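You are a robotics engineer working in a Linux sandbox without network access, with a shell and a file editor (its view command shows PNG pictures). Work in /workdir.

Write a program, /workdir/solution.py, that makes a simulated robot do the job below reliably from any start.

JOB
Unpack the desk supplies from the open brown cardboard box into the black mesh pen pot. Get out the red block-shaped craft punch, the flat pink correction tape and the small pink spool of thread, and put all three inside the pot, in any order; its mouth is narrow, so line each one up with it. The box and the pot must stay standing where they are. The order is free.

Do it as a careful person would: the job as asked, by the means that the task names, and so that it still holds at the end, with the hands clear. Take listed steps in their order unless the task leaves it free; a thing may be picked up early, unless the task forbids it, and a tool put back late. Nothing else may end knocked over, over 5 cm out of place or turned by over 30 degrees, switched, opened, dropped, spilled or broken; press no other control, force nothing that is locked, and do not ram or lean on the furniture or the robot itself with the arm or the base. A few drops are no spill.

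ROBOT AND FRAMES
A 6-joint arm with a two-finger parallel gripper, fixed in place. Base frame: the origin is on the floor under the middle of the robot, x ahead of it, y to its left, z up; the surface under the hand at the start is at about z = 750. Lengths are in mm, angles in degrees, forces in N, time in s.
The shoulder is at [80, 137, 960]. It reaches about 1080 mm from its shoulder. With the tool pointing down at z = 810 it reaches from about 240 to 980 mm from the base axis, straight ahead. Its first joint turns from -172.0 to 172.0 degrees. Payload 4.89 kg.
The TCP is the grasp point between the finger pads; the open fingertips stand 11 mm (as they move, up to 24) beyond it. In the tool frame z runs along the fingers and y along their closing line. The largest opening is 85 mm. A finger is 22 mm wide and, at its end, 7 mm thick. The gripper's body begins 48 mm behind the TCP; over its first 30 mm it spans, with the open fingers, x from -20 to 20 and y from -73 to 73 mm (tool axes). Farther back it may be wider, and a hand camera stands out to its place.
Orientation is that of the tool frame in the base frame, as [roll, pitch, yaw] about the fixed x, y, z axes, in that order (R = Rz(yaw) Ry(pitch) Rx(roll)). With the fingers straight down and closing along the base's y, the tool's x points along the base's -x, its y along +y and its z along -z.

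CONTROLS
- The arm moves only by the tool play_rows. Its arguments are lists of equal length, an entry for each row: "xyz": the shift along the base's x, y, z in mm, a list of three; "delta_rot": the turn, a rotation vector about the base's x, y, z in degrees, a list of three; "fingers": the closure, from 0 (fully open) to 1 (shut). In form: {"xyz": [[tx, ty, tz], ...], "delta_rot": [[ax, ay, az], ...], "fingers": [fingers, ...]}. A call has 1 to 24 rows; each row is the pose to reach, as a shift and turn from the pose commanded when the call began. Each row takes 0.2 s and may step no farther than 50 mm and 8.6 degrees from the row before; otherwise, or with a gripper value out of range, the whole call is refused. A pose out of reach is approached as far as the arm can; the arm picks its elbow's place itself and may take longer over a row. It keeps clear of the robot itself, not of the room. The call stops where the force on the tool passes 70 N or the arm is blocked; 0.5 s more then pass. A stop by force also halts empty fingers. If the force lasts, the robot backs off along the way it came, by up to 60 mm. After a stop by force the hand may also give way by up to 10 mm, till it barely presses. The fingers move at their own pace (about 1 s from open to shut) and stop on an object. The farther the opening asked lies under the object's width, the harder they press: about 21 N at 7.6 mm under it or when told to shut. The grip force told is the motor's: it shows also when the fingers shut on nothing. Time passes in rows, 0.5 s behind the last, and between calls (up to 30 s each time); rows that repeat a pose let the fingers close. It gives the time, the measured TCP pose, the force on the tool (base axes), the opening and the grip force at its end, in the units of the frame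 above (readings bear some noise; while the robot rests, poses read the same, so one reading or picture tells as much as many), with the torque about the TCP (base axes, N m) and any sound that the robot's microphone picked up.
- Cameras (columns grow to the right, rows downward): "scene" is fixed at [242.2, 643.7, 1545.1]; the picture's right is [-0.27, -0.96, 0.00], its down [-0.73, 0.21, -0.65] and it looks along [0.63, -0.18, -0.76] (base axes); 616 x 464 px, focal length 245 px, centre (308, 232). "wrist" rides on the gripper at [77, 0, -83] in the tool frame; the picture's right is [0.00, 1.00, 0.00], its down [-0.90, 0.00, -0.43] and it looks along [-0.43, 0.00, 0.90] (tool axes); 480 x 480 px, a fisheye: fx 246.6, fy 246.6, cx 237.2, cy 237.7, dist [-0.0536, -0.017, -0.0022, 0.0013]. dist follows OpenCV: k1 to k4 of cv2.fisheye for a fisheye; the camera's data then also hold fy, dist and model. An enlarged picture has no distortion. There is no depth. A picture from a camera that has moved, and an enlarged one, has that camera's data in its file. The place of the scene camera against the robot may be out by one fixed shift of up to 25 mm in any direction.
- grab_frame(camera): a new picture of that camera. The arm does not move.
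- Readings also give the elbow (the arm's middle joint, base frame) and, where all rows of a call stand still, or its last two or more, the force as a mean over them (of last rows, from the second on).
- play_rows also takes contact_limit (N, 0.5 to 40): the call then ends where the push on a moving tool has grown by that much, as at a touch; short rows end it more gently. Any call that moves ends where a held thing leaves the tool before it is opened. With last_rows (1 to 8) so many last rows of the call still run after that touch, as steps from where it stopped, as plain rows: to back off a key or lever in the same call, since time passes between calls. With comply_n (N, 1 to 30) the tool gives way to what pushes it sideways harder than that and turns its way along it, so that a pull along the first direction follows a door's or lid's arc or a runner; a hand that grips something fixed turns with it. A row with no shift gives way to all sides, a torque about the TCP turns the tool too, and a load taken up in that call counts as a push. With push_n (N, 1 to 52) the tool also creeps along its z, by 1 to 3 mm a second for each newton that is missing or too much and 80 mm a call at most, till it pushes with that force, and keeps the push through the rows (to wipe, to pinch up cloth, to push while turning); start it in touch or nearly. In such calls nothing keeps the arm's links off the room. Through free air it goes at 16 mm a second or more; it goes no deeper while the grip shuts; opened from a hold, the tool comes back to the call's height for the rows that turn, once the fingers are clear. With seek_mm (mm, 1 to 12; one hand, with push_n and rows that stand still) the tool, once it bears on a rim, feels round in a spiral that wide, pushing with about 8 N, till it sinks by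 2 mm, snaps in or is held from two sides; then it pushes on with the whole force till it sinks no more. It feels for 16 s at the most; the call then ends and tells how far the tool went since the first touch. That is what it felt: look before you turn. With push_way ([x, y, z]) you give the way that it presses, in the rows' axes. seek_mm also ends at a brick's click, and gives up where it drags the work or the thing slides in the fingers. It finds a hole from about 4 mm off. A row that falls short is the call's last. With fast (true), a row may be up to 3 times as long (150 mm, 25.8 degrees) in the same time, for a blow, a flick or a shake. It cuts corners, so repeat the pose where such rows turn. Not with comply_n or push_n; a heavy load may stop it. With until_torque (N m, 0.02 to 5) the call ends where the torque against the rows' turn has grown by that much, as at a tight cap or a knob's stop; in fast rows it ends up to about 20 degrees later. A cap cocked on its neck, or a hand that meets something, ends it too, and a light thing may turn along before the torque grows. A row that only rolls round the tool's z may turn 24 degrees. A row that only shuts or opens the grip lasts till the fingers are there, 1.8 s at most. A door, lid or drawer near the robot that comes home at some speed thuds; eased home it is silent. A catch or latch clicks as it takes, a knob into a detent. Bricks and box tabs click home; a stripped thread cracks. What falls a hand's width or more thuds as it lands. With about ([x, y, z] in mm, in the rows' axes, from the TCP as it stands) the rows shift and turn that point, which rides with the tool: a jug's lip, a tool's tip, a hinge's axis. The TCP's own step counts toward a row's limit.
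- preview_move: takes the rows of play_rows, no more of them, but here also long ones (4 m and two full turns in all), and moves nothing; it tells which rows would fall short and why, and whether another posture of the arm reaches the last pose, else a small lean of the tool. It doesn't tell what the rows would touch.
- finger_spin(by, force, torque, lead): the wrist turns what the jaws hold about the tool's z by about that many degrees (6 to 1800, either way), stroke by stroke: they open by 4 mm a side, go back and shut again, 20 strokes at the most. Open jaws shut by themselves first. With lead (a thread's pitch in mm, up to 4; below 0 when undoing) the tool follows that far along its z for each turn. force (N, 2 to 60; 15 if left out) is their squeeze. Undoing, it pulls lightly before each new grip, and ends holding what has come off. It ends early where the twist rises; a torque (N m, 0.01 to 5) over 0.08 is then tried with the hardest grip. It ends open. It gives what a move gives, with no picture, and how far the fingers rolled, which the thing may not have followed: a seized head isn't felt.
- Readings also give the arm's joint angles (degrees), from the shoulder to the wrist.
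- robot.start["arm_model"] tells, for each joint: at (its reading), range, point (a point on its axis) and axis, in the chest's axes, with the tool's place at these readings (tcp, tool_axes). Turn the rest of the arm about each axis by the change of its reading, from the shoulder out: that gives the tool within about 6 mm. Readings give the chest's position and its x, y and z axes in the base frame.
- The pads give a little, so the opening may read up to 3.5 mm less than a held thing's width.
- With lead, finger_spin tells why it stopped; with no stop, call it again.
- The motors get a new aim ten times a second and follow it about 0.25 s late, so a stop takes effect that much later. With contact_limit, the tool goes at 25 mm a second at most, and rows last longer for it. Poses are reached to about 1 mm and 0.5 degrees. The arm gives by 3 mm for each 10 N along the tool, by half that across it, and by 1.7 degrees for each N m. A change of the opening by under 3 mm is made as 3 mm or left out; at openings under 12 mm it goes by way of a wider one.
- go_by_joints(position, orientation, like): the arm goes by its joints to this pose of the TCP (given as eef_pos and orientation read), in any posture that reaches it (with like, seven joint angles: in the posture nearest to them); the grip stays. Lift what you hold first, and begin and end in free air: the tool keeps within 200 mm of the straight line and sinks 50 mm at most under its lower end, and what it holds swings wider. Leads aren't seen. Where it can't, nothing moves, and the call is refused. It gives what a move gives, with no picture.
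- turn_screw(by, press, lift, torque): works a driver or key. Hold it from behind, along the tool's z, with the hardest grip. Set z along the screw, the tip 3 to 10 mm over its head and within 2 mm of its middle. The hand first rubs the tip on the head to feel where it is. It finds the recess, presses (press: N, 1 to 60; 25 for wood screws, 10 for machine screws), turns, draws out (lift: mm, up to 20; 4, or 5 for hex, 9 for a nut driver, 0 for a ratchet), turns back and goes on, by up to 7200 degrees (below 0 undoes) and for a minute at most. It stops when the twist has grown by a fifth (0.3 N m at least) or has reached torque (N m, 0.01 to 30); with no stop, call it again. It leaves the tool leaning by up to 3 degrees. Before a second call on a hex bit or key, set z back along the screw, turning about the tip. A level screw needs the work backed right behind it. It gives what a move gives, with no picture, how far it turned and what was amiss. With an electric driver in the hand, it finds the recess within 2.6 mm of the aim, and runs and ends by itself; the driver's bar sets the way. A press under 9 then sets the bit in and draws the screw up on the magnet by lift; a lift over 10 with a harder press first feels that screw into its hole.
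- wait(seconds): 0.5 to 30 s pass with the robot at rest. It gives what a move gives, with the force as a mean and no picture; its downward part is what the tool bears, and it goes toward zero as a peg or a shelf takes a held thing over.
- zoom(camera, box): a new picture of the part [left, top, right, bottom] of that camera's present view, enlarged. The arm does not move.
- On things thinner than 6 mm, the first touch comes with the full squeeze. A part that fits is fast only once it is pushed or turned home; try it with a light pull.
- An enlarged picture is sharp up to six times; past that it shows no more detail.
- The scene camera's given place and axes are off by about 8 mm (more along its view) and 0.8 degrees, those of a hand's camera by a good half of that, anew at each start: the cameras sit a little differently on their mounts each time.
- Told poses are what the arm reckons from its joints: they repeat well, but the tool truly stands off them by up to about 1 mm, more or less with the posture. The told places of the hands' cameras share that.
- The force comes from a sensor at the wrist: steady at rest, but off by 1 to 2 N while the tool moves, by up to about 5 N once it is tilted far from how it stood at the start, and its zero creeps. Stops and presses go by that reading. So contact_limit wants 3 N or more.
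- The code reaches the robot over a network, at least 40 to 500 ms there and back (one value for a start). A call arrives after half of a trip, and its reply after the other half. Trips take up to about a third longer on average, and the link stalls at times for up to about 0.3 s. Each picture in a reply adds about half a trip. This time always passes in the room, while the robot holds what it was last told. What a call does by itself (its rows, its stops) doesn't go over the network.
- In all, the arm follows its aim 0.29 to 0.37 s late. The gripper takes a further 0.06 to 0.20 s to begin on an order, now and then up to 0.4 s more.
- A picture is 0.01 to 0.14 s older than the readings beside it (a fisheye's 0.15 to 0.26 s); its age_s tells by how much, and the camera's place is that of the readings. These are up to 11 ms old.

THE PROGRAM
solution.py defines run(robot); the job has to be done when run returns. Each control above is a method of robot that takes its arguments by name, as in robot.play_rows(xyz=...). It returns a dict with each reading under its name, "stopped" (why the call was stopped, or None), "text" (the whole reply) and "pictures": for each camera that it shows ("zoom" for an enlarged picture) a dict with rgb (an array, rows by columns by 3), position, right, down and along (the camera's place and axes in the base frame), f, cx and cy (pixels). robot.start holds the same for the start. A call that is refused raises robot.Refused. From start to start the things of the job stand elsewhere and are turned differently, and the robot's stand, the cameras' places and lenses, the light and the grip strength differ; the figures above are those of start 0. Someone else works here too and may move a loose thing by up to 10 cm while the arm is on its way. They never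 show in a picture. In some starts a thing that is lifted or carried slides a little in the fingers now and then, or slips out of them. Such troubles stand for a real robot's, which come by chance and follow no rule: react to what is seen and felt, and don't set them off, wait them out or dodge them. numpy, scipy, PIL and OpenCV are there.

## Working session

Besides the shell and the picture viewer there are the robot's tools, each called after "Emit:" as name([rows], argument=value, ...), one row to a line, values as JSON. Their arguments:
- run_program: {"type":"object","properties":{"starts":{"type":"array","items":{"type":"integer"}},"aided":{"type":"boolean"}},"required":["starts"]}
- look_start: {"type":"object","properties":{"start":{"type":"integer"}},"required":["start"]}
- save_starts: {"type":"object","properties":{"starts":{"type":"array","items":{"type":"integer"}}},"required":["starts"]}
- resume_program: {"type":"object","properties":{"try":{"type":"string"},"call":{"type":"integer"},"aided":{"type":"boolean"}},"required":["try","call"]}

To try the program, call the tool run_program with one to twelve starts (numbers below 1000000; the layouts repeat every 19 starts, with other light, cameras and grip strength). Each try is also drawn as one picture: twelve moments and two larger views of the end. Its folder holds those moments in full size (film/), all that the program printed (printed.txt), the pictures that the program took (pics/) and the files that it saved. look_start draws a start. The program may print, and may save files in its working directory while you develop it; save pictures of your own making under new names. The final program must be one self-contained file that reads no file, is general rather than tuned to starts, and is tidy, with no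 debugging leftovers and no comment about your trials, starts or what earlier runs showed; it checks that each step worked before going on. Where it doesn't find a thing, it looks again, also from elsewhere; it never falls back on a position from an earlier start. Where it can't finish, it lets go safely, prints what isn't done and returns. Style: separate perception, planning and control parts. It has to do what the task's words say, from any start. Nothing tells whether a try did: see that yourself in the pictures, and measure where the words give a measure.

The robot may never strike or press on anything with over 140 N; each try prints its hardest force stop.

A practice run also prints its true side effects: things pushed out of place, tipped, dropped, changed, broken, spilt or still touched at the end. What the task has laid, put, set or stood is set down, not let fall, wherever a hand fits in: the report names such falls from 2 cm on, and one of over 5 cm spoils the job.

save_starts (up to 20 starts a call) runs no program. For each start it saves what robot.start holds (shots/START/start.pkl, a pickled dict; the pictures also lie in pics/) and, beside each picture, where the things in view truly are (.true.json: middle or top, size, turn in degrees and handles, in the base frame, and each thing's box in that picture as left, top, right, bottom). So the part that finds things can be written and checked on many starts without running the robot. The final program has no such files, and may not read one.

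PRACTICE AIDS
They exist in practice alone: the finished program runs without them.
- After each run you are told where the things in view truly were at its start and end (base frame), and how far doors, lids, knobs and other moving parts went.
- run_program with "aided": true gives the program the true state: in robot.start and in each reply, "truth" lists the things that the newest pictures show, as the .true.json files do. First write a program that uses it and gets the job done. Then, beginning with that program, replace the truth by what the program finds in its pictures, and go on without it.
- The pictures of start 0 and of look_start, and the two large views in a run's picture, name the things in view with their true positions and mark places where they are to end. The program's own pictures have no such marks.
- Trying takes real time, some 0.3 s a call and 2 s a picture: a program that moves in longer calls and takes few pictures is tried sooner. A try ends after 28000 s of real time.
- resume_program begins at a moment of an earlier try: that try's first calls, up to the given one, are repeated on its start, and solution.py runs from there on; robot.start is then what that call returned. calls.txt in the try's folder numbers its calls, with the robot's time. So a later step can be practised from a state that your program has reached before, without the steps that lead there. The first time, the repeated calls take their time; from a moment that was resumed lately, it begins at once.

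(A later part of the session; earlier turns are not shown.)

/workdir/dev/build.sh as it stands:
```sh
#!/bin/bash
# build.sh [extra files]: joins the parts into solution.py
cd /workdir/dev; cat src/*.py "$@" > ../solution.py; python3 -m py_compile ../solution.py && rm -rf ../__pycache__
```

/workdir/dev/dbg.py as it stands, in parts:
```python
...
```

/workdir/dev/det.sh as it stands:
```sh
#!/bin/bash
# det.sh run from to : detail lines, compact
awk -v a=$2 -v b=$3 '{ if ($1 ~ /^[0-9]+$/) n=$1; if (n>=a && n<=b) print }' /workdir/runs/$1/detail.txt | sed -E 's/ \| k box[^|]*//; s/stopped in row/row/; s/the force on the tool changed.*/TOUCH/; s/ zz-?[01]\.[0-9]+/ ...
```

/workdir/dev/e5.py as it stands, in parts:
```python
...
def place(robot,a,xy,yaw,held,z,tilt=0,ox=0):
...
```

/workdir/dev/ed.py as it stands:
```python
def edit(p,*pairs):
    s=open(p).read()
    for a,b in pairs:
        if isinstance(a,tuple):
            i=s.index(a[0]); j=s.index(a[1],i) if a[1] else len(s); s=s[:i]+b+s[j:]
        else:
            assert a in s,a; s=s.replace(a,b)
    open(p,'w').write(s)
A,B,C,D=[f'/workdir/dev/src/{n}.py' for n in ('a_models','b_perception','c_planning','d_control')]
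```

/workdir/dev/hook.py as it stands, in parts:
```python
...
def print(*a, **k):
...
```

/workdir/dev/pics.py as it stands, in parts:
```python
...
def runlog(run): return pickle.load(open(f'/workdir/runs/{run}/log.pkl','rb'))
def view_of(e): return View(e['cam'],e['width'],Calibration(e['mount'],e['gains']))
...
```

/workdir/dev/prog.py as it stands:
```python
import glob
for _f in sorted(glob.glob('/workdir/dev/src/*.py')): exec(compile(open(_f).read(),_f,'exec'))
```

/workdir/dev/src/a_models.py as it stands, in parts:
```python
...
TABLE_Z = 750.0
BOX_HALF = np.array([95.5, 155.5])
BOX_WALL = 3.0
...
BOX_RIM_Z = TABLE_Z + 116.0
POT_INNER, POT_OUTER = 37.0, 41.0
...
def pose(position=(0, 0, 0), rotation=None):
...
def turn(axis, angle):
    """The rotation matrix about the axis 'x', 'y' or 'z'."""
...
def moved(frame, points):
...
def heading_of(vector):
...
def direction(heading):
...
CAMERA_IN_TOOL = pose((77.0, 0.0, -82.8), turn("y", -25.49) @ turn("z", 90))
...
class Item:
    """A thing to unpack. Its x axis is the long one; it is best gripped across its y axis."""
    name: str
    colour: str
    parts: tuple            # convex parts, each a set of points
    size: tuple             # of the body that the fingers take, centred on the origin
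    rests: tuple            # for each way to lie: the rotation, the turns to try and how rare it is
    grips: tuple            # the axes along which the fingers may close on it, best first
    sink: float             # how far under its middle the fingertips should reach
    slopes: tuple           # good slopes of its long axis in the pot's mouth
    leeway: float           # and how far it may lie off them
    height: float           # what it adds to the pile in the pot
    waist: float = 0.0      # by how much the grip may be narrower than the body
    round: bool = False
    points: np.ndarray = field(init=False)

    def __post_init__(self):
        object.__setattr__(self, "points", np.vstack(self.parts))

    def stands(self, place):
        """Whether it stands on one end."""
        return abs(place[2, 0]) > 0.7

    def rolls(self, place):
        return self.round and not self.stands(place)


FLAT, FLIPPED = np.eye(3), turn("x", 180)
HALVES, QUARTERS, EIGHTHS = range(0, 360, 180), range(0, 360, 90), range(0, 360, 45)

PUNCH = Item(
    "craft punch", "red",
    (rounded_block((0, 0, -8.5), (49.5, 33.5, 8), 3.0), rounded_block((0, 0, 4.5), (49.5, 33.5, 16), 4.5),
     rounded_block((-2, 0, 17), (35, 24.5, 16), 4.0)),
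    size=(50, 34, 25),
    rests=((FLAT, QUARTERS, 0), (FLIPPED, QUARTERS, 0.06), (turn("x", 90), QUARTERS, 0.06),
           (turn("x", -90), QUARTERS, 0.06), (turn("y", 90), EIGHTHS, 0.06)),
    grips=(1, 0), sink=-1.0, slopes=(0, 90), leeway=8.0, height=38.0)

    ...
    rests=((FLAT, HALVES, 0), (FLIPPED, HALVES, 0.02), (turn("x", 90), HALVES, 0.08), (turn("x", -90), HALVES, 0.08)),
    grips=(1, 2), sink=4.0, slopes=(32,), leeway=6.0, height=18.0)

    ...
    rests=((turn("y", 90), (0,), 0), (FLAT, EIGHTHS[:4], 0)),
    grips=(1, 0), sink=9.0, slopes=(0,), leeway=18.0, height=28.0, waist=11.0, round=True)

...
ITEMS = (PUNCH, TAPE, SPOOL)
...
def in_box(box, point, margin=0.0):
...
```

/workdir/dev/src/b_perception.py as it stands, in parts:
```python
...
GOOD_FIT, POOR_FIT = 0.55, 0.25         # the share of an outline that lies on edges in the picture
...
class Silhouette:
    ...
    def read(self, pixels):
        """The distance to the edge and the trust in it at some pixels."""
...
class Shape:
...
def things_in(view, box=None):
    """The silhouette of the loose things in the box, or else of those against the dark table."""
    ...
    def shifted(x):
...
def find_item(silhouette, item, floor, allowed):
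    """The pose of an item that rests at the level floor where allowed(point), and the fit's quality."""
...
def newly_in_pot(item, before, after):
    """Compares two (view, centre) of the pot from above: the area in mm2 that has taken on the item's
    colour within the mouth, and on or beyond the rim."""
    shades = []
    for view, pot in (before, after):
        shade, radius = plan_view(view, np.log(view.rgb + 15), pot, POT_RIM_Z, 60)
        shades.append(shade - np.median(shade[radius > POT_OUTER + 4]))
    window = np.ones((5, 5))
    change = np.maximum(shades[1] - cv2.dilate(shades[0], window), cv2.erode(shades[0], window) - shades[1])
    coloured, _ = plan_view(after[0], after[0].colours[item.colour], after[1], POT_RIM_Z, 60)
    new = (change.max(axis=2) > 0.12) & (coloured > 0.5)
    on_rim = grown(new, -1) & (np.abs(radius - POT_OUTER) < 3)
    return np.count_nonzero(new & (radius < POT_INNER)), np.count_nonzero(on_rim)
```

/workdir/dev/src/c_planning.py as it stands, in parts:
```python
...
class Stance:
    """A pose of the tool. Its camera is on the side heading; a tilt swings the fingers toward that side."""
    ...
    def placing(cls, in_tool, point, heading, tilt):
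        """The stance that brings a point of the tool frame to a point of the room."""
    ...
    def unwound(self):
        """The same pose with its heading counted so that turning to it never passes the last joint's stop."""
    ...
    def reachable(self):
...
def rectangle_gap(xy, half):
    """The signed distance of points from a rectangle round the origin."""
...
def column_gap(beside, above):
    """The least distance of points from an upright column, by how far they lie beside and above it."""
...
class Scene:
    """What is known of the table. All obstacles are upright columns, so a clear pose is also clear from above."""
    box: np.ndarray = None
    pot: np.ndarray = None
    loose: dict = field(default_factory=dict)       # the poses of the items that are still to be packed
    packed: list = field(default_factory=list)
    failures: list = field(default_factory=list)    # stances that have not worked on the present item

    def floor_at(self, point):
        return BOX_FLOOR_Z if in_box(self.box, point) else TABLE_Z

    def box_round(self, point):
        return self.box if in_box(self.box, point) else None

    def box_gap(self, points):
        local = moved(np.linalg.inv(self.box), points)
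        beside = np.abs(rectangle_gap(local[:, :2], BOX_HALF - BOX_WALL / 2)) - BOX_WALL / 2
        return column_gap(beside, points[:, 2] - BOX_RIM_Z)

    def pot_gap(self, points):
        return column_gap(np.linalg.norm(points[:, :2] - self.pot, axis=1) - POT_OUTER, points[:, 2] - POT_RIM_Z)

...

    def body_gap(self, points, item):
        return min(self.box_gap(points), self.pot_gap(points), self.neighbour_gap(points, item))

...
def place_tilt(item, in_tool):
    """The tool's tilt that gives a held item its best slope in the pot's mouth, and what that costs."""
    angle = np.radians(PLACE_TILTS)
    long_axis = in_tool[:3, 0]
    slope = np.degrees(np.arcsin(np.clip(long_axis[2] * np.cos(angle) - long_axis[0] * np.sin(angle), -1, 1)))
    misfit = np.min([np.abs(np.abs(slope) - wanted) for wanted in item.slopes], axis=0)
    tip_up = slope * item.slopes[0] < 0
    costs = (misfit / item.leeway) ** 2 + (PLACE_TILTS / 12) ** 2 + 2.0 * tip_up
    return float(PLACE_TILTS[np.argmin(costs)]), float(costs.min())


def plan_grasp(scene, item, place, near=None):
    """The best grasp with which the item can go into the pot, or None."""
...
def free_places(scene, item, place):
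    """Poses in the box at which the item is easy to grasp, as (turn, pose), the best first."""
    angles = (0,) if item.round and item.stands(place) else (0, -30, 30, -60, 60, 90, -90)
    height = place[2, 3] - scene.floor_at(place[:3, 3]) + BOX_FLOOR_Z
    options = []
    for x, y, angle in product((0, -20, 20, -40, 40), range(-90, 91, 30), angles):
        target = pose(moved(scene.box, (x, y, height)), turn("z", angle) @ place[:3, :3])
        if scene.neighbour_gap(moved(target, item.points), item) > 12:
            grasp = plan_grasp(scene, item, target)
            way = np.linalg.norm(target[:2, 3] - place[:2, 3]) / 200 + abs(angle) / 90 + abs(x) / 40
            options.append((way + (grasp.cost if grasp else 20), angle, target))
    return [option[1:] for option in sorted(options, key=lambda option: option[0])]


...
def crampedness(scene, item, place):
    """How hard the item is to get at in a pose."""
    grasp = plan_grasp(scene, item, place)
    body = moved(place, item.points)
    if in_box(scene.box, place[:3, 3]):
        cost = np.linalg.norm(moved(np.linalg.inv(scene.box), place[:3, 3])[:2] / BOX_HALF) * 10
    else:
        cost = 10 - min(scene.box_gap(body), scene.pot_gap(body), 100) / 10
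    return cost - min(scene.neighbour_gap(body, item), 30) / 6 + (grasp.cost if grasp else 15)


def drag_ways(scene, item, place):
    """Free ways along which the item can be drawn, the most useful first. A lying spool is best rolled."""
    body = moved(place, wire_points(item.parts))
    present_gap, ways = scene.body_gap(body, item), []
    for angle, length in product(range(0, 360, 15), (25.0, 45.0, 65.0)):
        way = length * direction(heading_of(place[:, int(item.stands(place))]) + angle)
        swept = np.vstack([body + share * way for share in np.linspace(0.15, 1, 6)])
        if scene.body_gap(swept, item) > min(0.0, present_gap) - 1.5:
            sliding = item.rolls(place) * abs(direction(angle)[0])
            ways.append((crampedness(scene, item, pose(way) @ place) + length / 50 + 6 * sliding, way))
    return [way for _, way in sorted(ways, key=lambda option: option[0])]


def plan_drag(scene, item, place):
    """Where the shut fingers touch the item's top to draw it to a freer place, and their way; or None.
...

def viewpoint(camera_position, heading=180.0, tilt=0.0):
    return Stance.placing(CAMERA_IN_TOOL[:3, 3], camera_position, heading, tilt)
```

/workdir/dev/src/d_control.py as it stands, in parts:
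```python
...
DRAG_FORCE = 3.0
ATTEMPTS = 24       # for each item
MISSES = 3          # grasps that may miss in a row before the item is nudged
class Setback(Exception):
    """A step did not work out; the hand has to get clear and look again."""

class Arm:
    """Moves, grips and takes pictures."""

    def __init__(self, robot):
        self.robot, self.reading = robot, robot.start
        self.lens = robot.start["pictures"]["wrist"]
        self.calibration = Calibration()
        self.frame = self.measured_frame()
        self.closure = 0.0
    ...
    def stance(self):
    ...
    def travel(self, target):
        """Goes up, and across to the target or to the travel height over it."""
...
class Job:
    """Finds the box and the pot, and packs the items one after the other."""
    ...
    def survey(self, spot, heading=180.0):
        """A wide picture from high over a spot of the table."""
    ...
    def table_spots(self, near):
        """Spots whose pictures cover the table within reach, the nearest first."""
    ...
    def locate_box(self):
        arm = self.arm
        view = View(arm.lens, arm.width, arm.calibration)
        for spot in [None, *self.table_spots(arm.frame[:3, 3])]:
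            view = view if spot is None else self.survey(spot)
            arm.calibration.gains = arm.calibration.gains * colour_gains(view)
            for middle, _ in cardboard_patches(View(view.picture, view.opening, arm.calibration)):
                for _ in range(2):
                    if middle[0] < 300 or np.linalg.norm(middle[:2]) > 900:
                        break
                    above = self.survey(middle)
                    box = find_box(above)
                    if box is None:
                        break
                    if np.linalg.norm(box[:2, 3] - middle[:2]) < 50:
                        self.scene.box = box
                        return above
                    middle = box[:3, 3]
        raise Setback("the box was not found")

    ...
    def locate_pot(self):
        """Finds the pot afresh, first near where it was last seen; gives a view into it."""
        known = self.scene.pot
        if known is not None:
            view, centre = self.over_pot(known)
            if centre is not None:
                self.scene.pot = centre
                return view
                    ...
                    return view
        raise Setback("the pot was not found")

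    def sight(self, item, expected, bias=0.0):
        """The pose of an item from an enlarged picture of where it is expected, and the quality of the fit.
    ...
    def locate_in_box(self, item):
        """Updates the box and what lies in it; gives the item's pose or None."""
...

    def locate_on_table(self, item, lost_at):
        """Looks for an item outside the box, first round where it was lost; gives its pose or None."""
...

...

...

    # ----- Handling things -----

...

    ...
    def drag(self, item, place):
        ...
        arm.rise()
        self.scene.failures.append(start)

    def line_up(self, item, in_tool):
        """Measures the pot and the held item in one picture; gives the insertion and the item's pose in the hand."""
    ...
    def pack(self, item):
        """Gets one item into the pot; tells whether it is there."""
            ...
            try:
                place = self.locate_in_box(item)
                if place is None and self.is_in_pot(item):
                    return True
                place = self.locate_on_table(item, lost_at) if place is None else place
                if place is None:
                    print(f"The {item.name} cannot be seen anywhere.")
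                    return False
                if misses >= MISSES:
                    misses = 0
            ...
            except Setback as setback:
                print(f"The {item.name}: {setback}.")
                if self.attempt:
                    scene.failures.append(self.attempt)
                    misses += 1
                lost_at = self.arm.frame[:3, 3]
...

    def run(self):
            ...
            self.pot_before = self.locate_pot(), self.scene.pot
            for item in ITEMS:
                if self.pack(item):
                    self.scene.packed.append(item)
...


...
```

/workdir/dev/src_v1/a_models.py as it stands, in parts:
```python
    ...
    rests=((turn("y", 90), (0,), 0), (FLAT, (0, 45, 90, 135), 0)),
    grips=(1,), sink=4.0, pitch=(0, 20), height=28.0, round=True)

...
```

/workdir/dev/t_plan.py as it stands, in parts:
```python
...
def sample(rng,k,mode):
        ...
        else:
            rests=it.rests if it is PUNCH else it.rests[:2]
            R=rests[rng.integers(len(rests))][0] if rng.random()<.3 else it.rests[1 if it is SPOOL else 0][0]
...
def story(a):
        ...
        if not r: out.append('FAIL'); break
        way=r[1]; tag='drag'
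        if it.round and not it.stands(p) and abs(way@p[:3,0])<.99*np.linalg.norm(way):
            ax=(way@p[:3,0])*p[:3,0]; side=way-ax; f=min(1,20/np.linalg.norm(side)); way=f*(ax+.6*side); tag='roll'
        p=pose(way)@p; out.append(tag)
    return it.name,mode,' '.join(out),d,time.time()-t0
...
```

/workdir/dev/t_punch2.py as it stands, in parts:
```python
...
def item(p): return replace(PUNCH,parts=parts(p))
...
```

View /tmp/a.png

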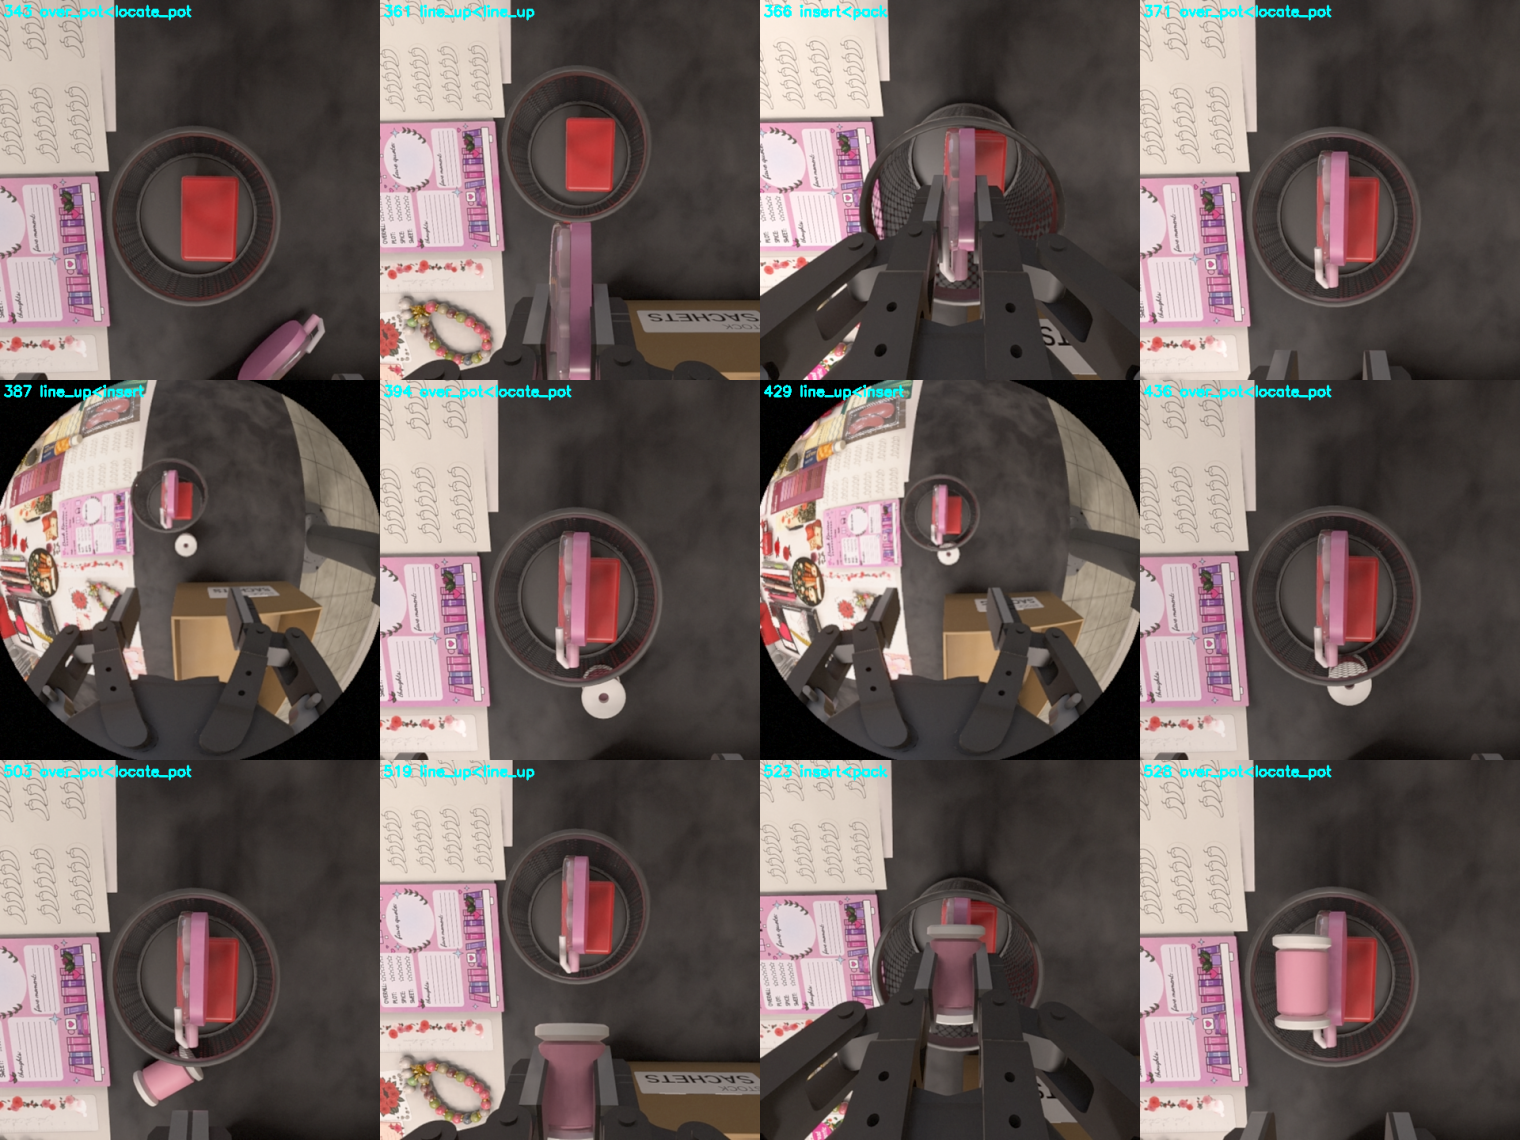

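```bash
cd /workdir/dev && cat > e1.py <<'EOF'
from ed import *
edit(A, ('''    def rolls(self, place):
        return self.round and not self.stands(place)
''', '''    def rolls(self, place):
        return self.round and not self.stands(place)

    def on_edge(self, place):
        """Whether a flat thing is balanced on its narrow side."""
        return self.size[2] < self.size[1] / 2 and abs(place[2, 1]) > 0.7
'''),
("slopes=(0, 90), leeway=8.0", "slope=0.0, leeway=15.0"), ("slopes=(32,)", "slope=32.0"), ("slopes=(0,)", "slope=0.0"),
("    slopes: tuple           # good slopes of its long axis in the pot's mouth\n    leeway: float           # and how far it may lie off them",
 "    slope: float            # the best slope of its long axis in the pot's mouth\n    leeway: float           # and how far it may lie off that"),
("grips=(1, 2)", "grips=(1,)"))
edit(C, ('''    misfit = np.min([np.abs(np.abs(slope) - wanted) for wanted in item.slopes], axis=0)
    tip_up = slope * item.slopes[0] < 0
    costs = (misfit / item.leeway) ** 2''', '''    tip_up = slope * item.slope < 0
    costs = ((np.abs(slope) - item.slope) / item.leeway) ** 2'''),
("angles = (0,) if item.round and item.stands(place)", "angles = (0,) if item.round and item.stands(place)"),
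('''the most useful first. A lying spool is best rolled."""''', '''the most useful first.

    What rolls, or is to topple off its edge, is best drawn across its length.
    """'''),
('''            sliding = item.rolls(place) * abs(direction(angle)[0])
            ways.append((crampedness(scene, item, pose(way) @ place) + length / 50 + 6 * sliding, way))''',
'''            lengthwise = (6 * item.rolls(place) + 15 * item.on_edge(place)) * abs(direction(angle)[0])
            ways.append((crampedness(scene, item, pose(way) @ place) + length / 50 + lengthwise, way))'''),
(('''def viewpoint(''', None), '''def viewpoint(camera_position, heading=180.0, tilt=0.0):
    """The stance that brings the camera to a place, or as near to it as the arm reaches with ease."""
    wanted = Stance.placing(CAMERA_IN_TOOL[:3, 3], camera_position, heading, tilt)
    outward = direction(heading_of(camera_position))
    nearer = (wanted.shifted(-back * outward).unwound() for back in range(0, 300, 15))
    return next((stance for stance in nearer if stance.shifted(15 * outward).reachable()), wanted)
'''))
edit(B, ('''within the mouth, and on or beyond the rim."""''', '''over the pot's floor, where nothing shows through the mesh, and on the rim."""'''),
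("new & (radius < POT_INNER)", "new & (radius < 26)"))
EOF
python3 e1.py; grep -n "slopes" src/[acd]*.py; cat > t_inpot.py <<'EOF'
from pics import *
import glob,os
for f in sorted(glob.glob('/workdir/runs/01[1678]_*/log.pkl')):
    run=f.split('/')[3]; L=runlog(run); before=None; packed=[]; out=[]
    for i,e in enumerate(L):
        if e['kind']=='pic' and e['tag'].startswith('over_pot') and L[i+1]['kind']=='find_pot':
            cur=(view_of(e),L[i+1]['result'][0]); T=e['truth']
            if before is None: before=cur; continue
            if len(packed)==3: break
            it=ITEMS[len(packed)]; c=np.array(T[it.name]['centre']) if it.name in T else np.zeros(3)
            inside=np.linalg.norm(c[:2]-T['pen pot']['centre'][:2])<37
            out.append(f"{it.name[-5:]}{'+' if inside else '-'}{newly_in_pot(it,before,cur)}")
            if inside: packed.append(it); before=cur
    print(run,*out)
EOF
python3 t_inpot.py | sed 's/np.int64//g' | cut -c1-260
```

```text
011_start11 punch+((789), (0))  tape-((0), (0))  tape+((1016), (0)) spool-((0), (0)) spool-((0), (0)) spool-((0), (0)) spool-((0), (0))
011_start13 punch+((790), (0))  tape+((1004), (0)) spool+((403), (0))
011_start16 punch+((798), (0))  tape+((1139), (0))
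011_start18 punch+((761), (0))  tape+((1045), (0)) spool+((389), (0))
011_start2 punch+((609), (0))  tape+((1131), (0))
011_start23 punch+((742), (0))  tape+((1069), (0)) spool+((564), (0))
011_start3 punch+((707), (0))  tape+((1115), (0)) spool+((193), (0))
011_start8 punch+((836), (0))  tape+((1068), (0)) spool+((326), (0))
016_start11 punch+((703), (0))  tape+((769), (0)) spool+((184), (0))
016_start2 punch+((458), (0))  tape-((0), (0))  tape-((1), (0))  tape+((941), (0)) spool+((299), (0))
017_start19 punch+((786), (0))  tape+((1013), (0)) spool+((544), (0))
017_start20 punch+((735), (0))  tape+((1216), (0)) spool+((382), (0))
017_start21 punch+((427), (0))  tape+((883), (0)) spool+((297), (0))
017_start24 punch+((722), (0))  tape+((1052), (0)) spool+((548), (0))
017_start25 punch+((787), (0))  tape+((1160), (0)) spool+((433), (0))
017_start26 punch+((778), (0))  tape+((1104), (0)) spool+((483), (0))
017_start30 punch+((716), (0))  tape+((1192), (0)) spool+((629), (0))
017_start35 punch+((641), (0))  tape-((0), (0))  tape+((969), (0)) spool+((255), (0))
018_start32
018_start38 punch-((0), (23)) punch-((0), (35)) punch-((0), (0)) punch+((946), (0))  tape-((0), (87))  tape-((0), (9))  tape-((0), (0))  tape+((522), (0)) spool-((35), (43)) spool-((36), (34)) spool-((1), (36)) spool+((786), (0))
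```

```bash
cd /workdir/dev && cat > e1.py <<'EOF'
from ed import *
edit(D, (('''    def locate_on_table(''', '''    # ----- Handling things'''), '''    def locate_on_table(self, item, spot, radius):
        """Looks for an item outside the box within a radius of a spot; gives its pose or None."""
        scene = self.scene

        def allowed(point):
            return (np.linalg.norm(point[:2] - spot[:2]) < radius and not in_box(scene.box, point)
                    and np.linalg.norm(point[:2] - scene.pot) > POT_OUTER)

        rough, quality = find_item(things_in(self.survey(spot)), item, TABLE_Z, allowed)
        if quality <= POOR_FIT:
            return None
        self.arm.travel(viewpoint((rough[0, 3] - 20, rough[1, 3], BOX_RIM_Z + 160)))
        place, quality = self.sight(item, rough, -0.06)
        return place if quality > GOOD_FIT and allowed(place[:3, 3]) else None

    def is_in_pot(self, item):
        after = self.locate_pot(), self.scene.pot
        within, on_rim = newly_in_pot(item, self.pot_before, after)
        arrived = within > 90 and on_rim < 25
        if arrived:
            self.pot_before = after
        return arrived

    def locate(self, item, lost_at):
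        """The item's pose, or None if it lies in the pot. lost_at is where the hand last was with it."""
        place = self.locate_in_box(item)
        if place is None:
            place = self.locate_on_table(item, lost_at, 130.0)
        if place is not None or self.is_in_pot(item):
            return place
        for spot in self.table_spots(lost_at):
            place = self.locate_on_table(item, spot, 200.0)
            if place is not None:
                return place
        raise Unseen("it cannot be seen anywhere")

'''),
('''class Arm:''', '''class Unseen(Setback):
    """A thing was not found, though it was looked for from everywhere."""


class Arm:'''),
('''                place = self.locate_in_box(item)
                if place is None and self.is_in_pot(item):
                    return True
                place = self.locate_on_table(item, lost_at) if place is None else place
                if place is None:
                    print(f"The {item.name} cannot be seen anywhere.")
                    return False
''', '''                place = self.locate(item, lost_at)
                if place is None:
                    return True
'''),
('''                print(f"The {item.name}: {setback}.")
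''', '''                print(f"The {item.name}: {setback}.")
                if isinstance(setback, Unseen):
                    return False
'''),
('''            for item in ITEMS:
                if self.pack(item):''', '''            for item in ITEMS * 2:      # what fails gets a second turn once the others are out of its way
                if item not in self.scene.packed and self.pack(item):'''),
("ATTEMPTS = 24       # for each item", "ATTEMPTS = 18       # for an item in one turn"),
('raise Setback("the pot was not found")', 'raise Unseen("the pot was not found")'),
('raise Setback("the box was not found")', 'raise Unseen("the box was not found")'))
EOF
python3 e1.py; sed -n '/def pack/,$p' src/d_control.py; sed -i 's/rests=it.rests if it is PUNCH else it.rests\[:2\]/rests=it.rests/' t_plan.py; python3 - <<'EOF'
s=open('/workdir/dev/t_plan.py').read()
s=s.replace("        p=pose(way)@p; out.append(tag)","""        if it.on_edge(p):
            tag='topple' if abs(way@p[:3,0])<.6*np.linalg.norm(way) else 'SLIDE'
            if tag=='topple': way=way/np.linalg.norm(way)*22; p=pose((*p[:2,3],sc.floor_at(p[:3,3])+7),turn('z',heading_of(p[:,0])))
        p=pose(way)@p; out.append(tag)""")
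open('/workdir/dev/t_plan.py','w').write(s)
EOF
OMP_NUM_THREADS=1 timeout 570 python3 t_plan.py 24 2>&1 | cut -c1-260 | tail -30
```

```text
    def pack(self, item):
        """Gets one item into the pot; tells whether it is there."""
        scene = self.scene
        scene.failures, misses, lost_at = [], 0, scene.box[:3, 3]
        for _ in range(ATTEMPTS):
            self.attempt = None
            try:
                place = self.locate(item, lost_at)
                if place is None:
                    return True
                if misses >= MISSES:
                    misses = 0
                    self.drag(item, place)
                elif plan_grasp(scene, item, place) is None:
                    self.shift(item, place)
                else:
                    _, place = self.take(item, place, lambda place, near: plan_grasp(scene, item, place, near))
                    misses = 0
                    self.insert(item, np.linalg.inv(self.arm.frame) @ place)
                    if self.is_in_pot(item):
                        return True
                    lost_at = scene.pot
            except Setback as setback:
                print(f"The {item.name}: {setback}.")
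                if isinstance(setback, Unseen):
                    return False
                if self.attempt:
                    scene.failures.append(self.attempt)
                    misses += 1
                lost_at = self.arm.frame[:3, 3]
                self.get_clear()
        return False

    def run(self):
        try:
            self.arm.set_opening(MAX_OPENING)
            self.calibrate(self.locate_box())
            self.pot_before = self.locate_pot(), self.scene.pot
            for item in ITEMS * 2:      # what fails gets a second turn once the others are out of its way
                if item not in self.scene.packed and self.pack(item):
                    self.scene.packed.append(item)
        except (Setback, self.arm.robot.Refused) as trouble:
            print(f"Giving up: {trouble}.")
        self.get_clear()
        missing = [item.name for item in ITEMS if item not in self.scene.packed]
        print("Not in the pot: " + ", ".join(missing) + "." if missing else "All three things are in the pot.")


def run(robot):
    Job(robot).run()
craft punch Grasp(stance=Stance(position=array([642.84413477, 200.        , 789.52354411]), heading=np.float64(180.0), tilt=10), opening=48, width=34, cost=0.27111111111111097)
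    Insertion(stance=Stance(position=array([730.        , -64.19880581, 833.61775818]), heading=np.float64(270.0), tilt=4.0), entry_z=np.float64(892.8942514274954), inside_z=np.float64(867.1892336593206), opening=38.5)
correction tape Grasp(stance=Stance(position=array([637.32106225, 115.31118184, 780.69616209]), heading=np.float64(293.0), tilt=25), opening=49.5, width=35.5, cost=np.float64(1.1631676258647476))
    Insertion(stance=Stance(position=array([730.        , -68.44747066, 836.81938098]), heading=np.float64(270.0), tilt=-6.0), entry_z=np.float64(896.6416782903602), inside_z=np.float64(864.2712866540369), opening=40.0)
thread spool Grasp(stance=Stance(position=array([640.        , 277.29408951, 796.20591049]), heading=np.float64(90.0), tilt=45), opening=42, width=28, cost=5.027160493827162)
    Insertion(stance=Stance(position=array([730.        , -57.78513718, 851.85828566]), heading=np.float64(90.0), tilt=-14.0), entry_z=np.float64(894.8582856632736), inside_z=np.float64(860.7846248428777), opening=36.0)
correction tape corner [ 46. 128.] h148 z760 zz1 nb24 seed 90 : drag drag drag drag drag drag
thread spool fall [ -67. -127.] h-63 z767 zz1 nbinf seed 237 : roll roll roll roll roll roll
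('correction tape', 'corner') {'drag take': 11, 'drag drag take': 5, 'take': 4, 'drag shift take': 1, 'drag drag drag drag drag drag': 1, 'topple drag take': 1, 'shift take': 1}
('correction tape', 'fall') {'take': 8, 'drag take': 6, 'topple take': 3, 'topple drag take': 3, 'drag drag take': 2, 'shift take': 1, 'topple drag drag take': 1}
('correction tape', 'move') {'drag take': 14, 'take': 10}
('correction tape', 'table') {'take': 14, 'topple take': 5, 'drag take': 4, 'topple drag take': 1}
('craft punch', 'corner') {'drag take': 17, 'drag shift take': 4, 'shift take': 2, 'drag drag take': 1}
('craft punch', 'fall') {'take': 13, 'drag take': 5, 'shift take': 4, 'drag drag take': 2}
('craft punch', 'move') {'take': 20, 'drag take': 2, 'shift take': 2}
('craft punch', 'table') {'take': 17, 'shift take': 5, 'drag take': 2}
('thread spool', 'corner') {'roll roll roll take': 6, 'roll shift take': 5, 'drag take': 4, 'roll roll shift take': 2, 'take': 2, 'roll take': 1, 'roll roll roll roll take': 1, 'shift take': 1, 'roll roll roll shift take': 1, 'roll roll take': 1}
('thread spool', 'fall') {'take': 13, 'shift take': 5, 'roll roll roll take': 2, 'roll roll shift take': 1, 'roll take': 1, 'roll roll roll roll roll roll': 1, 'roll roll take': 1}
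('thread spool', 'move') {'take': 19, 'drag take': 3, 'shift take': 2}
('thread spool', 'table') {'take': 19, 'shift take': 3, 'roll shift take': 1, 'roll take': 1}
max time 16.748070240020752
```

```bash
cd /workdir/dev && cat > t_one.py <<'EOF'
from t_plan import *
for seed,k,mode in ((90,1,'corner'),(237,2,'fall')):
    sc,it,p=sample(np.random.default_rng(seed),k,mode); print('box',sc.box[:2,3])
    for n in range(6):
        sc.loose[it]=p; r=plan_drag(sc,it,p); W=drag_ways(sc,it,p)
        print((p[:2,3]-sc.box[:2,3]).round(),'cr',round(crampedness(sc,it,p),1),'way',r[1][:2].round(),r[0].heading,r[0].tilt,'rank',[i for i,w in enumerate(W) if np.allclose(w,r[1])],len(W),[w[:2].round().tolist() for w in W[:3]])
        way=r[1]
        if it.rolls(p):
            ax=(way@p[:3,0])*p[:3,0]; side=way-ax; f=min(1,20/np.linalg.norm(side)); way=f*(ax+.6*side)
        p=pose(way)@p
EOF
OMP_NUM_THREADS=1 python3 t_one.py
```

```text
box [640. 200.]
[ 46. 128.] cr 20.6 way [-21.  13.] 64.0 32 rank [4] 60 [[2.0, 65.0], [-17.0, 18.0], [-15.0, 63.0]]
[ 25. 142.] cr 20.3 way [24. -7.] 64.0 32 rank [8] 60 [[2.0, 65.0], [-15.0, 63.0], [19.0, 62.0]]
[ 49. 134.] cr 20.1 way [-24.   7.] 56.0 32 rank [11] 62 [[2.0, 65.0], [-15.0, 63.0], [19.0, 62.0]]
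[ 25. 142.] cr 20.3 way [24. -7.] 64.0 32 rank [8] 60 [[2.0, 65.0], [-15.0, 63.0], [19.0, 62.0]]
[ 49. 134.] cr 20.1 way [-24.   7.] 56.0 32 rank [11] 62 [[2.0, 65.0], [-15.0, 63.0], [19.0, 62.0]]
[ 25. 142.] cr 20.3 way [24. -7.] 64.0 32 rank [8] 60 [[2.0, 65.0], [-15.0, 63.0], [19.0, 62.0]]
box [690. 200.]
[ -67. -127.] cr 20.7 way [40. 20.] 224.0 45 rank [5] 72 [[58.0, 29.0], [64.0, 13.0], [13.0, -64.0]]
[ -56. -122.] cr 19.8 way [48. 43.] 232.0 39 rank [1] 72 [[58.0, 29.0], [48.0, 43.0], [64.0, 13.0]]
[ -48. -111.] cr 18.7 way [40. 20.] 232.0 39 rank [1] 72 [[58.0, 29.0], [40.0, 20.0], [48.0, 43.0]]
[ -37. -106.] cr 17.8 way [40. 20.] 232.0 32 rank [0] 72 [[40.0, 20.0], [48.0, 43.0], [58.0, 29.0]]
[ -26. -101.] cr 17.0 way [22. 11.] 224.0 25 rank [0] 72 [[22.0, 11.0], [40.0, 20.0], [34.0, 30.0]]
[-15. -95.] cr 16.3 way [22. 11.] 224.0 25 rank [0] 72 [[22.0, 11.0], [40.0, 20.0], [34.0, 30.0]]
```

```bash
cd /workdir/dev && cat > e1.py <<'EOF'
from ed import *
edit(C, (('''    def box_gap(self''', '''    def pot_gap'''), '''    def box_gap(self, points, start=None):
        """How far points keep from the box's walls; given a start, they must stay on its side of them."""
        outside = rectangle_gap(moved(np.linalg.inv(self.box), points)[:, :2], BOX_HALF - BOX_WALL / 2)
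        beside = np.abs(outside) if start is None else -outside if in_box(self.box, start) else outside
        return column_gap(beside - BOX_WALL / 2, points[:, 2] - BOX_RIM_Z)

'''),
('''    def body_gap(self, points, item):
        return min(self.box_gap(points), ''', '''    def body_gap(self, points, item, start=None):
        return min(self.box_gap(points, start), '''),
("present_gap, ways = scene.body_gap(body, item), []", "present_gap, ways = scene.body_gap(body, item, place[:3, 3]), []"),
("if scene.body_gap(swept, item) > min(0.0, present_gap) - 1.5:", "if scene.body_gap(swept, item, place[:3, 3]) > min(0.0, present_gap) - 2:"))
EOF
python3 e1.py; OMP_NUM_THREADS=1 python3 t_one.py | head -4;  OMP_NUM_THREADS=1 timeout 560 python3 t_plan.py 36 2>&1 | cut -c1-260 | tail -n +7
```

```text
box [640. 200.]
[ 46. 128.] cr 20.6 way [-25.   1.] 56.0 32 rank [0] 13 [[-25.0, 1.0], [15.0, -63.0], [12.0, -22.0]]
[ 22. 129.] cr 21.3 way [25. -1.] 56.0 32 rank [0] 10 [[25.0, -1.0], [24.0, -7.0], [21.0, -13.0]]
[ 46. 128.] cr 20.6 way [-25.   1.] 56.0 32 rank [0] 13 [[-25.0, 1.0], [15.0, -63.0], [12.0, -22.0]]
correction tape corner [ 46. 128.] h148 z760 zz1 nb24 seed 90 : drag drag drag drag drag drag
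correction tape corner [ 51. 126.] h-2 z760 zz1 nb22 seed 102 : drag drag drag drag drag drag
thread spool fall [ -67. -127.] h-63 z767 zz1 nbinf seed 237 : roll roll roll roll roll roll
correction tape fall [ 48. 127.] h-167 z760 zz1 nb14 seed 389 : drag drag drag drag drag drag
('correction tape', 'corner') {'drag take': 14, 'drag drag take': 10, 'take': 5, 'drag shift take': 2, 'drag drag drag drag drag drag': 2, 'topple drag take': 2, 'shift take': 1}
('correction tape', 'fall') {'take': 11, 'drag take': 10, 'topple take': 4, 'topple drag take': 4, 'drag drag take': 3, 'shift take': 1, 'topple drag drag take': 1, 'drag shift take': 1, 'drag drag drag drag drag drag': 1}
('correction tape', 'move') {'drag take': 22, 'take': 14}
('correction tape', 'table') {'take': 22, 'drag take': 7, 'topple take': 5, 'topple drag take': 2}
('craft punch', 'corner') {'drag take': 19, 'drag shift take': 11, 'shift take': 2, 'drag drag take': 2, 'take': 2}
('craft punch', 'fall') {'take': 16, 'drag take': 10, 'shift take': 7, 'drag drag take': 3}
('craft punch', 'move') {'take': 30, 'drag take': 3, 'shift take': 3}
('craft punch', 'table') {'take': 25, 'shift take': 9, 'drag take': 2}
('thread spool', 'corner') {'roll roll roll take': 9, 'roll shift take': 6, 'drag take': 6, 'roll roll shift take': 3, 'roll take': 3, 'roll roll roll roll take': 3, 'take': 2, 'shift take': 2, 'roll roll roll shift take': 1, 'roll roll take': 1}
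('thread spool', 'fall') {'take': 20, 'shift take': 8, 'roll roll roll take': 2, 'roll roll shift take': 1, 'roll take': 1, 'roll roll roll roll roll roll': 1, 'roll roll take': 1, 'drag take': 1, 'roll roll roll roll take': 1}
('thread spool', 'move') {'take': 27, 'drag take': 6, 'shift take': 3}
('thread spool', 'table') {'take': 28, 'shift take': 6, 'roll shift take': 1, 'roll take': 1}
max time 12.849644184112549
```

```bash
cd /workdir/dev && cat > e1.py <<'EOF'
from ed import *
edit(C, ('''    failures: list = field(default_factory=list)    # stances that have not worked on the present item
''', '''    failures: list = field(default_factory=list)    # stances that have not worked on the present item
    dead_ends: list = field(default_factory=list)   # points that it has had to be drawn away from
'''),
("(25.0, 45.0, 65.0)", "(25.0, 45.0, 65.0, 85.0)"),
("np.linspace(0.15, 1, 6)", "np.linspace(0.12, 1, 8)"),
('''    return cost - min(scene.neighbour_gap''', '''    cost += 5 * sum(np.linalg.norm(point - place[:3, 3]) < 15 for point in scene.dead_ends)
    return cost - min(scene.neighbour_gap'''))
edit(D, ('''        self.scene.failures.append(start)
''', '''        self.scene.failures.append(start)
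        self.scene.dead_ends.append(place[:3, 3])
'''),
('''        scene.failures, misses, lost_at = [], 0, scene.box[:3, 3]
''', '''        scene.failures, scene.dead_ends = [], []
        misses, lost_at = 0, scene.box[:3, 3]
'''))
s=open('t_plan.py').read()
s=s.replace("        way=r[1]; tag='drag'","        way=r[1]; tag='drag'; sc.dead_ends.append(p[:3,3].copy())").replace("for n in range(6):","for n in range(9):")
open('t_plan.py','w').write(s)
EOF
python3 e1.py; OMP_NUM_THREADS=1 timeout 575 python3 t_plan.py 36 2>&1 | cut -c1-260 | tail -n +7
```

```text
('correction tape', 'corner') {'drag take': 20, 'drag drag take': 6, 'take': 5, 'topple drag take': 2, 'drag drag drag drag take': 1, 'drag drag drag drag drag take': 1, 'shift take': 1}
('correction tape', 'fall') {'drag take': 13, 'take': 11, 'topple take': 4, 'topple drag take': 4, 'shift take': 1, 'topple drag drag take': 1, 'drag drag take': 1, 'drag drag drag drag drag take': 1}
('correction tape', 'move') {'drag take': 22, 'take': 14}
('correction tape', 'table') {'take': 22, 'drag take': 7, 'topple take': 5, 'topple drag take': 2}
('craft punch', 'corner') {'drag take': 23, 'drag shift take': 7, 'shift take': 2, 'take': 2, 'drag drag take': 2}
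('craft punch', 'fall') {'take': 16, 'drag take': 10, 'shift take': 7, 'drag drag take': 3}
('craft punch', 'move') {'take': 30, 'drag take': 3, 'shift take': 3}
('craft punch', 'table') {'take': 25, 'shift take': 9, 'drag take': 2}
('thread spool', 'corner') {'roll roll roll take': 7, 'roll shift take': 7, 'drag take': 6, 'roll take': 3, 'roll roll roll roll take': 3, 'roll roll shift take': 2, 'take': 2, 'roll roll take': 2, 'shift take': 2, 'roll roll roll shift take': 1, 'roll roll ro
('thread spool', 'fall') {'take': 20, 'shift take': 8, 'roll roll shift take': 2, 'roll roll roll take': 2, 'roll shift take': 1, 'roll take': 1, 'roll roll take': 1, 'drag take': 1}
('thread spool', 'move') {'take': 27, 'drag take': 6, 'shift take': 3}
('thread spool', 'table') {'take': 28, 'shift take': 6, 'roll roll take': 1, 'roll take': 1}
max time 8.70073127746582
```

```bash
cd /workdir/dev && cat > e1.py <<'EOF'
from ed import *
edit(C, (('''    """How hard the item is to get at in a pose."""''', '''    cost += 5 * sum'''), '''    """How hard the item is to get at in a pose. On the table it should stay in line with the box, off the edge."""
    grasp = plan_grasp(scene, item, place)
    body, local = moved(place, item.points), moved(np.linalg.inv(scene.box), place[:3, 3])
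    if in_box(scene.box, place[:3, 3]):
        cost = np.linalg.norm(local[:2] / BOX_HALF) * 10
    else:
        cost = 10 - min(scene.box_gap(body), scene.pot_gap(body), 100) / 10 + (local[0] / 30) ** 2
'''))
EOF
python3 e1.py; ./build.sh hook.py; sed -n 36,42p ../runs/016_start2/calls.txt; sed -n 335,339p ../runs/018_start38/calls.txt
```

```text
36 70.8 s play_rows
37 72.4 s play_rows
38 77.1 s play_rows
39 77.9 s play_rows
40 78.0 s grab_frame
41 78.8 s zoom
42 85.5 s play_rows
335 674.2 s play_rows
336 674.4 s grab_frame
337 676.6 s play_rows
338 680.4 s play_rows
339 680.6 s grab_frame
```

Emit:
resume_program(try="016_start2", call=40, aided=true)

```text
start 2: the program ran to its end; ended at 457 s after 200 calls; force stops 0; side effects: none; picture: runs/019_start2/film.png
truly, at the start (base frame, mm): correction tape middle [640.0, 110.0, 760.0], turned -90.0 degrees; pen pot middle [661.0, -82.0, 799.0], turned 42.0 degrees; craft punch middle [640.0, 200.0, 765.0], turned -90.0 degrees; thread spool middle [640.0, 285.0, 774.0], turned -90.0 degrees; sachets stock box middle [640.0, 200.0, 808.0], turned 0.0 degrees; punch button middle [638.0, 200.0, 785.0], slid to -0.0 (shut 0.0, open 6.0)
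truly, at the end (base frame, mm): correction tape middle [655.0, -74.0, 805.0], turned -110.0 degrees; pen pot middle [661.0, -75.0, 799.0], turned 44.0 degrees; craft punch middle [666.0, -80.0, 766.0], turned -172.0 degrees; thread spool middle [661.0, -87.0, 823.0], turned -57.0 degrees; punch button middle [665.0, -78.0, 785.0], slid to -0.0 (shut 0.0, open 6.0); sachets stock box middle [641.0, 199.0, 808.0], turned 0.0 degrees; review notepad middle [879.0, -52.0, 752.0], turned -89.0 degrees; bead bracelet middle [860.0, 76.0, 755.0], turned -90.0 degrees; flower ruler middle [901.0, 24.0, 751.0], turned -89.0 degrees; reading sticker middle [868.0, 144.0, 750.0], turned -90.0 degrees; chilli sticker sheet middle [889.0, -170.0, 750.0], its own corners [[798.0, -110.0, 750.0], [801.0, -233.0, 751.0], [980.0, -230.0, 750.0], [977.0, -106.0, 750.0]], 100% lying open; bouquet sticker middle [926.0, 84.0, 750.0], turned -90.0 degrees; blossom note pack middle [867.0, 219.0, 751.0], turned -90.0 degrees; library card sticker middle [927.0, 139.0, 750.0], turned -90.0 degrees; dark rose sticker middle [979.0, -15.0, 750.0], turned -90.0 degrees; tube cap middle [921.0, -225.0, 764.0], turned 87.0 degrees
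truly, parts that move: punch button slides from 0 (shut) to 6 (open) mm: -0 at the start, -0 to -0 on the way, -0 at the end
The craft punch: the thing slipped out.
The correction tape: stopped in row 10: the held thing left the tool; the commanded pose is now the measured one.
All three things are in the pot.
calls 200 t 457.0 real 504
```

```bash
cd /workdir/dev; ./det.sh 019_start2 17 200 260 | grep -v "travel/move\|survey<\|set_opening\|rake/\|wait\|approach/\|plan_shift\|plan_grasp\|find_item\|find_pot\|take/feel" | sed -E 's/\| spool[^|]*//' | cut -c1-175 | head -48; cat > sc_rest.py <<'EOF'
def scenario(job):
    job.scene.packed = [PUNCH]
    Job.run(job)
EOF
./build.sh hook.py sc_rest.py
```

```text
19 PIC over_pot<locate_pot f469 punch [681, 75, 778] y37 t89 |  tape [639, 109, 760] y-93 t0 | n pot [661, -82, 799] y42 t0
22 PIC sight<locate_in_box f1034 punch [681, 75, 778] y37 t89 |  tape [639, 109, 760] y-93 t0 | n pot [661, -82, 799] y42 t0
    plan_drag punch -> (S[680.5, 75.7, 828.7] h296 t25, [-9.9, 84.4, 0.0])
26 t131.4 drag/feel [680.5, 76.1, 837.8] w0.0 F[-0.9, 1.2, 0.3]  
89 PIC sight<locate_in_box f1045 punch [680, 76, 778] y36 t90 |  tape [633, 114, 760] y-97 t0 | n pot [661, -82, 799] y42 t0
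93 PIC sight<take f636 punch [680, 76, 778] y36 t90 |  tape [633, 114, 760] y-97 t0 | n pot [661, -82, 799] y42 t0
96 PIC take<shift f409 punch [680, 76, 778] y36 t90 |  tape [633, 114, 760] y-97 t0 | n pot [661, -82, 799] y42 t0
98 t235.7 shift/feel [673.5, 85.7, 812.8] w33.9 F[-0.5, 1.6, -0.8]  
99 t240.3 shift/feel [647.4, 180.7, 812.8] w33.9 F[-0.7, 0.8, -0.7]  
100 t242.6 shift/feel [640.0, 209.0, 812.6] w33.9 F[-0.8, 0.9, -0.7]  
101 t243.8 set_down/feel [639.3, 209.4, 808.4] w33.9 F[-1.1, 1.4, -0.3]  
102 t245.7 set_down/feel [639.4, 209.2, 801.2] w33.9 F[-1.0, 1.3, -0.2]  
107 PIC sight<locate_in_box f1116 punch [641, 198, 778] y6 t90 |  tape [629, 116, 760] y-98 t0 | n pot [661, -82, 799] y42 t0
111 PIC sight<take f594 punch [641, 198, 778] y6 t90 |  tape [629, 116, 760] y-98 t0 | n pot [661, -82, 799] y42 t0
114 PIC take<pack f387 punch [641, 198, 778] y6 t90 |  tape [629, 116, 760] y-98 t0 | n pot [661, -82, 799] y42 t0
118 PIC line_up<insert f430 punch [660, -16, 921] y-1 t57 |  tape [629, 116, 760] y-98 t0 | n pot [661, -82, 799] y42 t0
    find_held punch -> (<[-10.0, -0.7, 20.4] h-179 xz0.71>, 0.85)
    plan_insertion punch -> I[S[660.6, -66.5, 861.4] h90 t-18 e892 i861]
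121 t288.9 insert/feel [660.5, -67.8, 891.7] w33.9 F[-0.7, 0.8, -0.1]  
122 t290.3 insert/feel [660.7, -67.5, 881.2] w0.0 F[-0.3, 1.2, 0.3] row 5: the held thing left the tool; the commande thud
## The craft punch: the thing slipped out.
132 PIC over_pot<locate_pot f469 punch [667, -80, 766] y-172 t0 |  tape [629, 116, 760] y-98 t0 | n pot [662, -75, 799] y44 t0
    newly_in_pot punch -> (638, 0)
135 PIC sight<locate_in_box f1094 punch [667, -80, 766] y-172 t0 |  tape [629, 116, 760] y-98 t0 | n pot [662, -75, 799] y44 t0
140 PIC sight<take f600 punch [667, -80, 766] y-172 t0 |  tape [629, 116, 760] y-98 t0 | n pot [662, -75, 799] y44 t0
143 PIC take<pack f378 punch [667, -80, 766] y-172 t0 |  tape [629, 116, 760] y-98 t0 | n pot [662, -75, 799] y44 t0
145 t334.8 rise/move [628.8, 117.3, 936.1] w0.0 F[-0.2, 0.8, -0.3] row 10: the held thing left the tool; the command thud
## The correction tape: row 10: the held thing left the tool; the commanded pose is now the measured one.
149 PIC sight<locate_in_box f1081 punch [667, -80, 766] y-172 t0 |  tape [627, 116, 760] y-101 t0 | n pot [662, -75, 799] y44 t0
154 PIC sight<take f600 punch [667, -80, 766] y-172 t0 |  tape [627, 116, 760] y-101 t0 | n pot [662, -75, 799] y44 t0
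157 PIC take<pack f378 punch [667, -80, 766] y-172 t0 |  tape [627, 116, 760] y-101 t0 | n pot [662, -75, 799] y44 t0
162 PIC line_up<insert f394 punch [667, -80, 766] y-172 t0 |  tape [663, -12, 920] y65 t26 | n pot [662, -75, 799] y44 t0
    find_held  tape -> (<[2.0, 0.1, 20.5] h179 xz0.21>, 0.90)
    plan_insertion  tape -> I[S[659.0, -81.7, 861.0] h90 t14 e892 i862]
165 t380.3 insert/feel [658.6, -82.3, 892.3] w34.5 F[0.5, -0.1, 0.1]  
166 t383.9 insert/feel [658.8, -82.2, 861.4] w34.5 F[0.6, -0.5, -0.2]  
167 PIC insert<pack f328 punch [667, -80, 766] y-172 t0 |  tape [658, -75, 841] y-115 t27 | n pot [662, -75, 799] y44 t0
173 PIC over_pot<locate_pot f469 punch [666, -80, 766] y-172 t0 |  tape [655, -74, 805] y-109 t20 | n pot [661, -75, 799] y44 t0
    newly_in_pot  tape -> (1022, 0)
176 PIC sight<locate_in_box f1038 punch [666, -80, 766] y-172 t0 |  tape [655, -74, 805] y-109 t20 | n pot [661, -75, 799] y44 t0
180 PIC sight<take f599 punch [666, -80, 766] y-172 t0 |  tape [655, -74, 805] y-109 t20 | n pot [661, -75, 799] y44 t0
183 PIC take<pack f391 punch [666, -80, 766] y-172 t0 |  tape [655, -74, 805] y-109 t20 | n pot [661, -75, 799] y44 t0
188 PIC line_up<insert f428 punch [666, -80, 766] y-172 t0 |  tape [655, -74, 805] y-109 t20 | n pot [661, -75, 799] y44 t0
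    find_held spool -> (<[-9.3, -0.3, 19.6] h-179 xz0.71>, 0.99)
    plan_insertion spool -> I[S[660.5, -69.4, 850.9] h90 t-14 e894 i860]
191 t437.5 insert/feel [660.3, -70.0, 894.1] w27.3 F[-0.5, 0.5, 0.0]  
192 t442.2 insert/feel [660.9, -70.1, 851.6] w27.3 F[0.4, 0.7, 2.6]  
193 PIC insert<pack f351 punch [666, -80, 766] y-172 t0 |  tape [655, -74, 805] y-110 t15 | n pot [661, -75, 799] y44 t0
```

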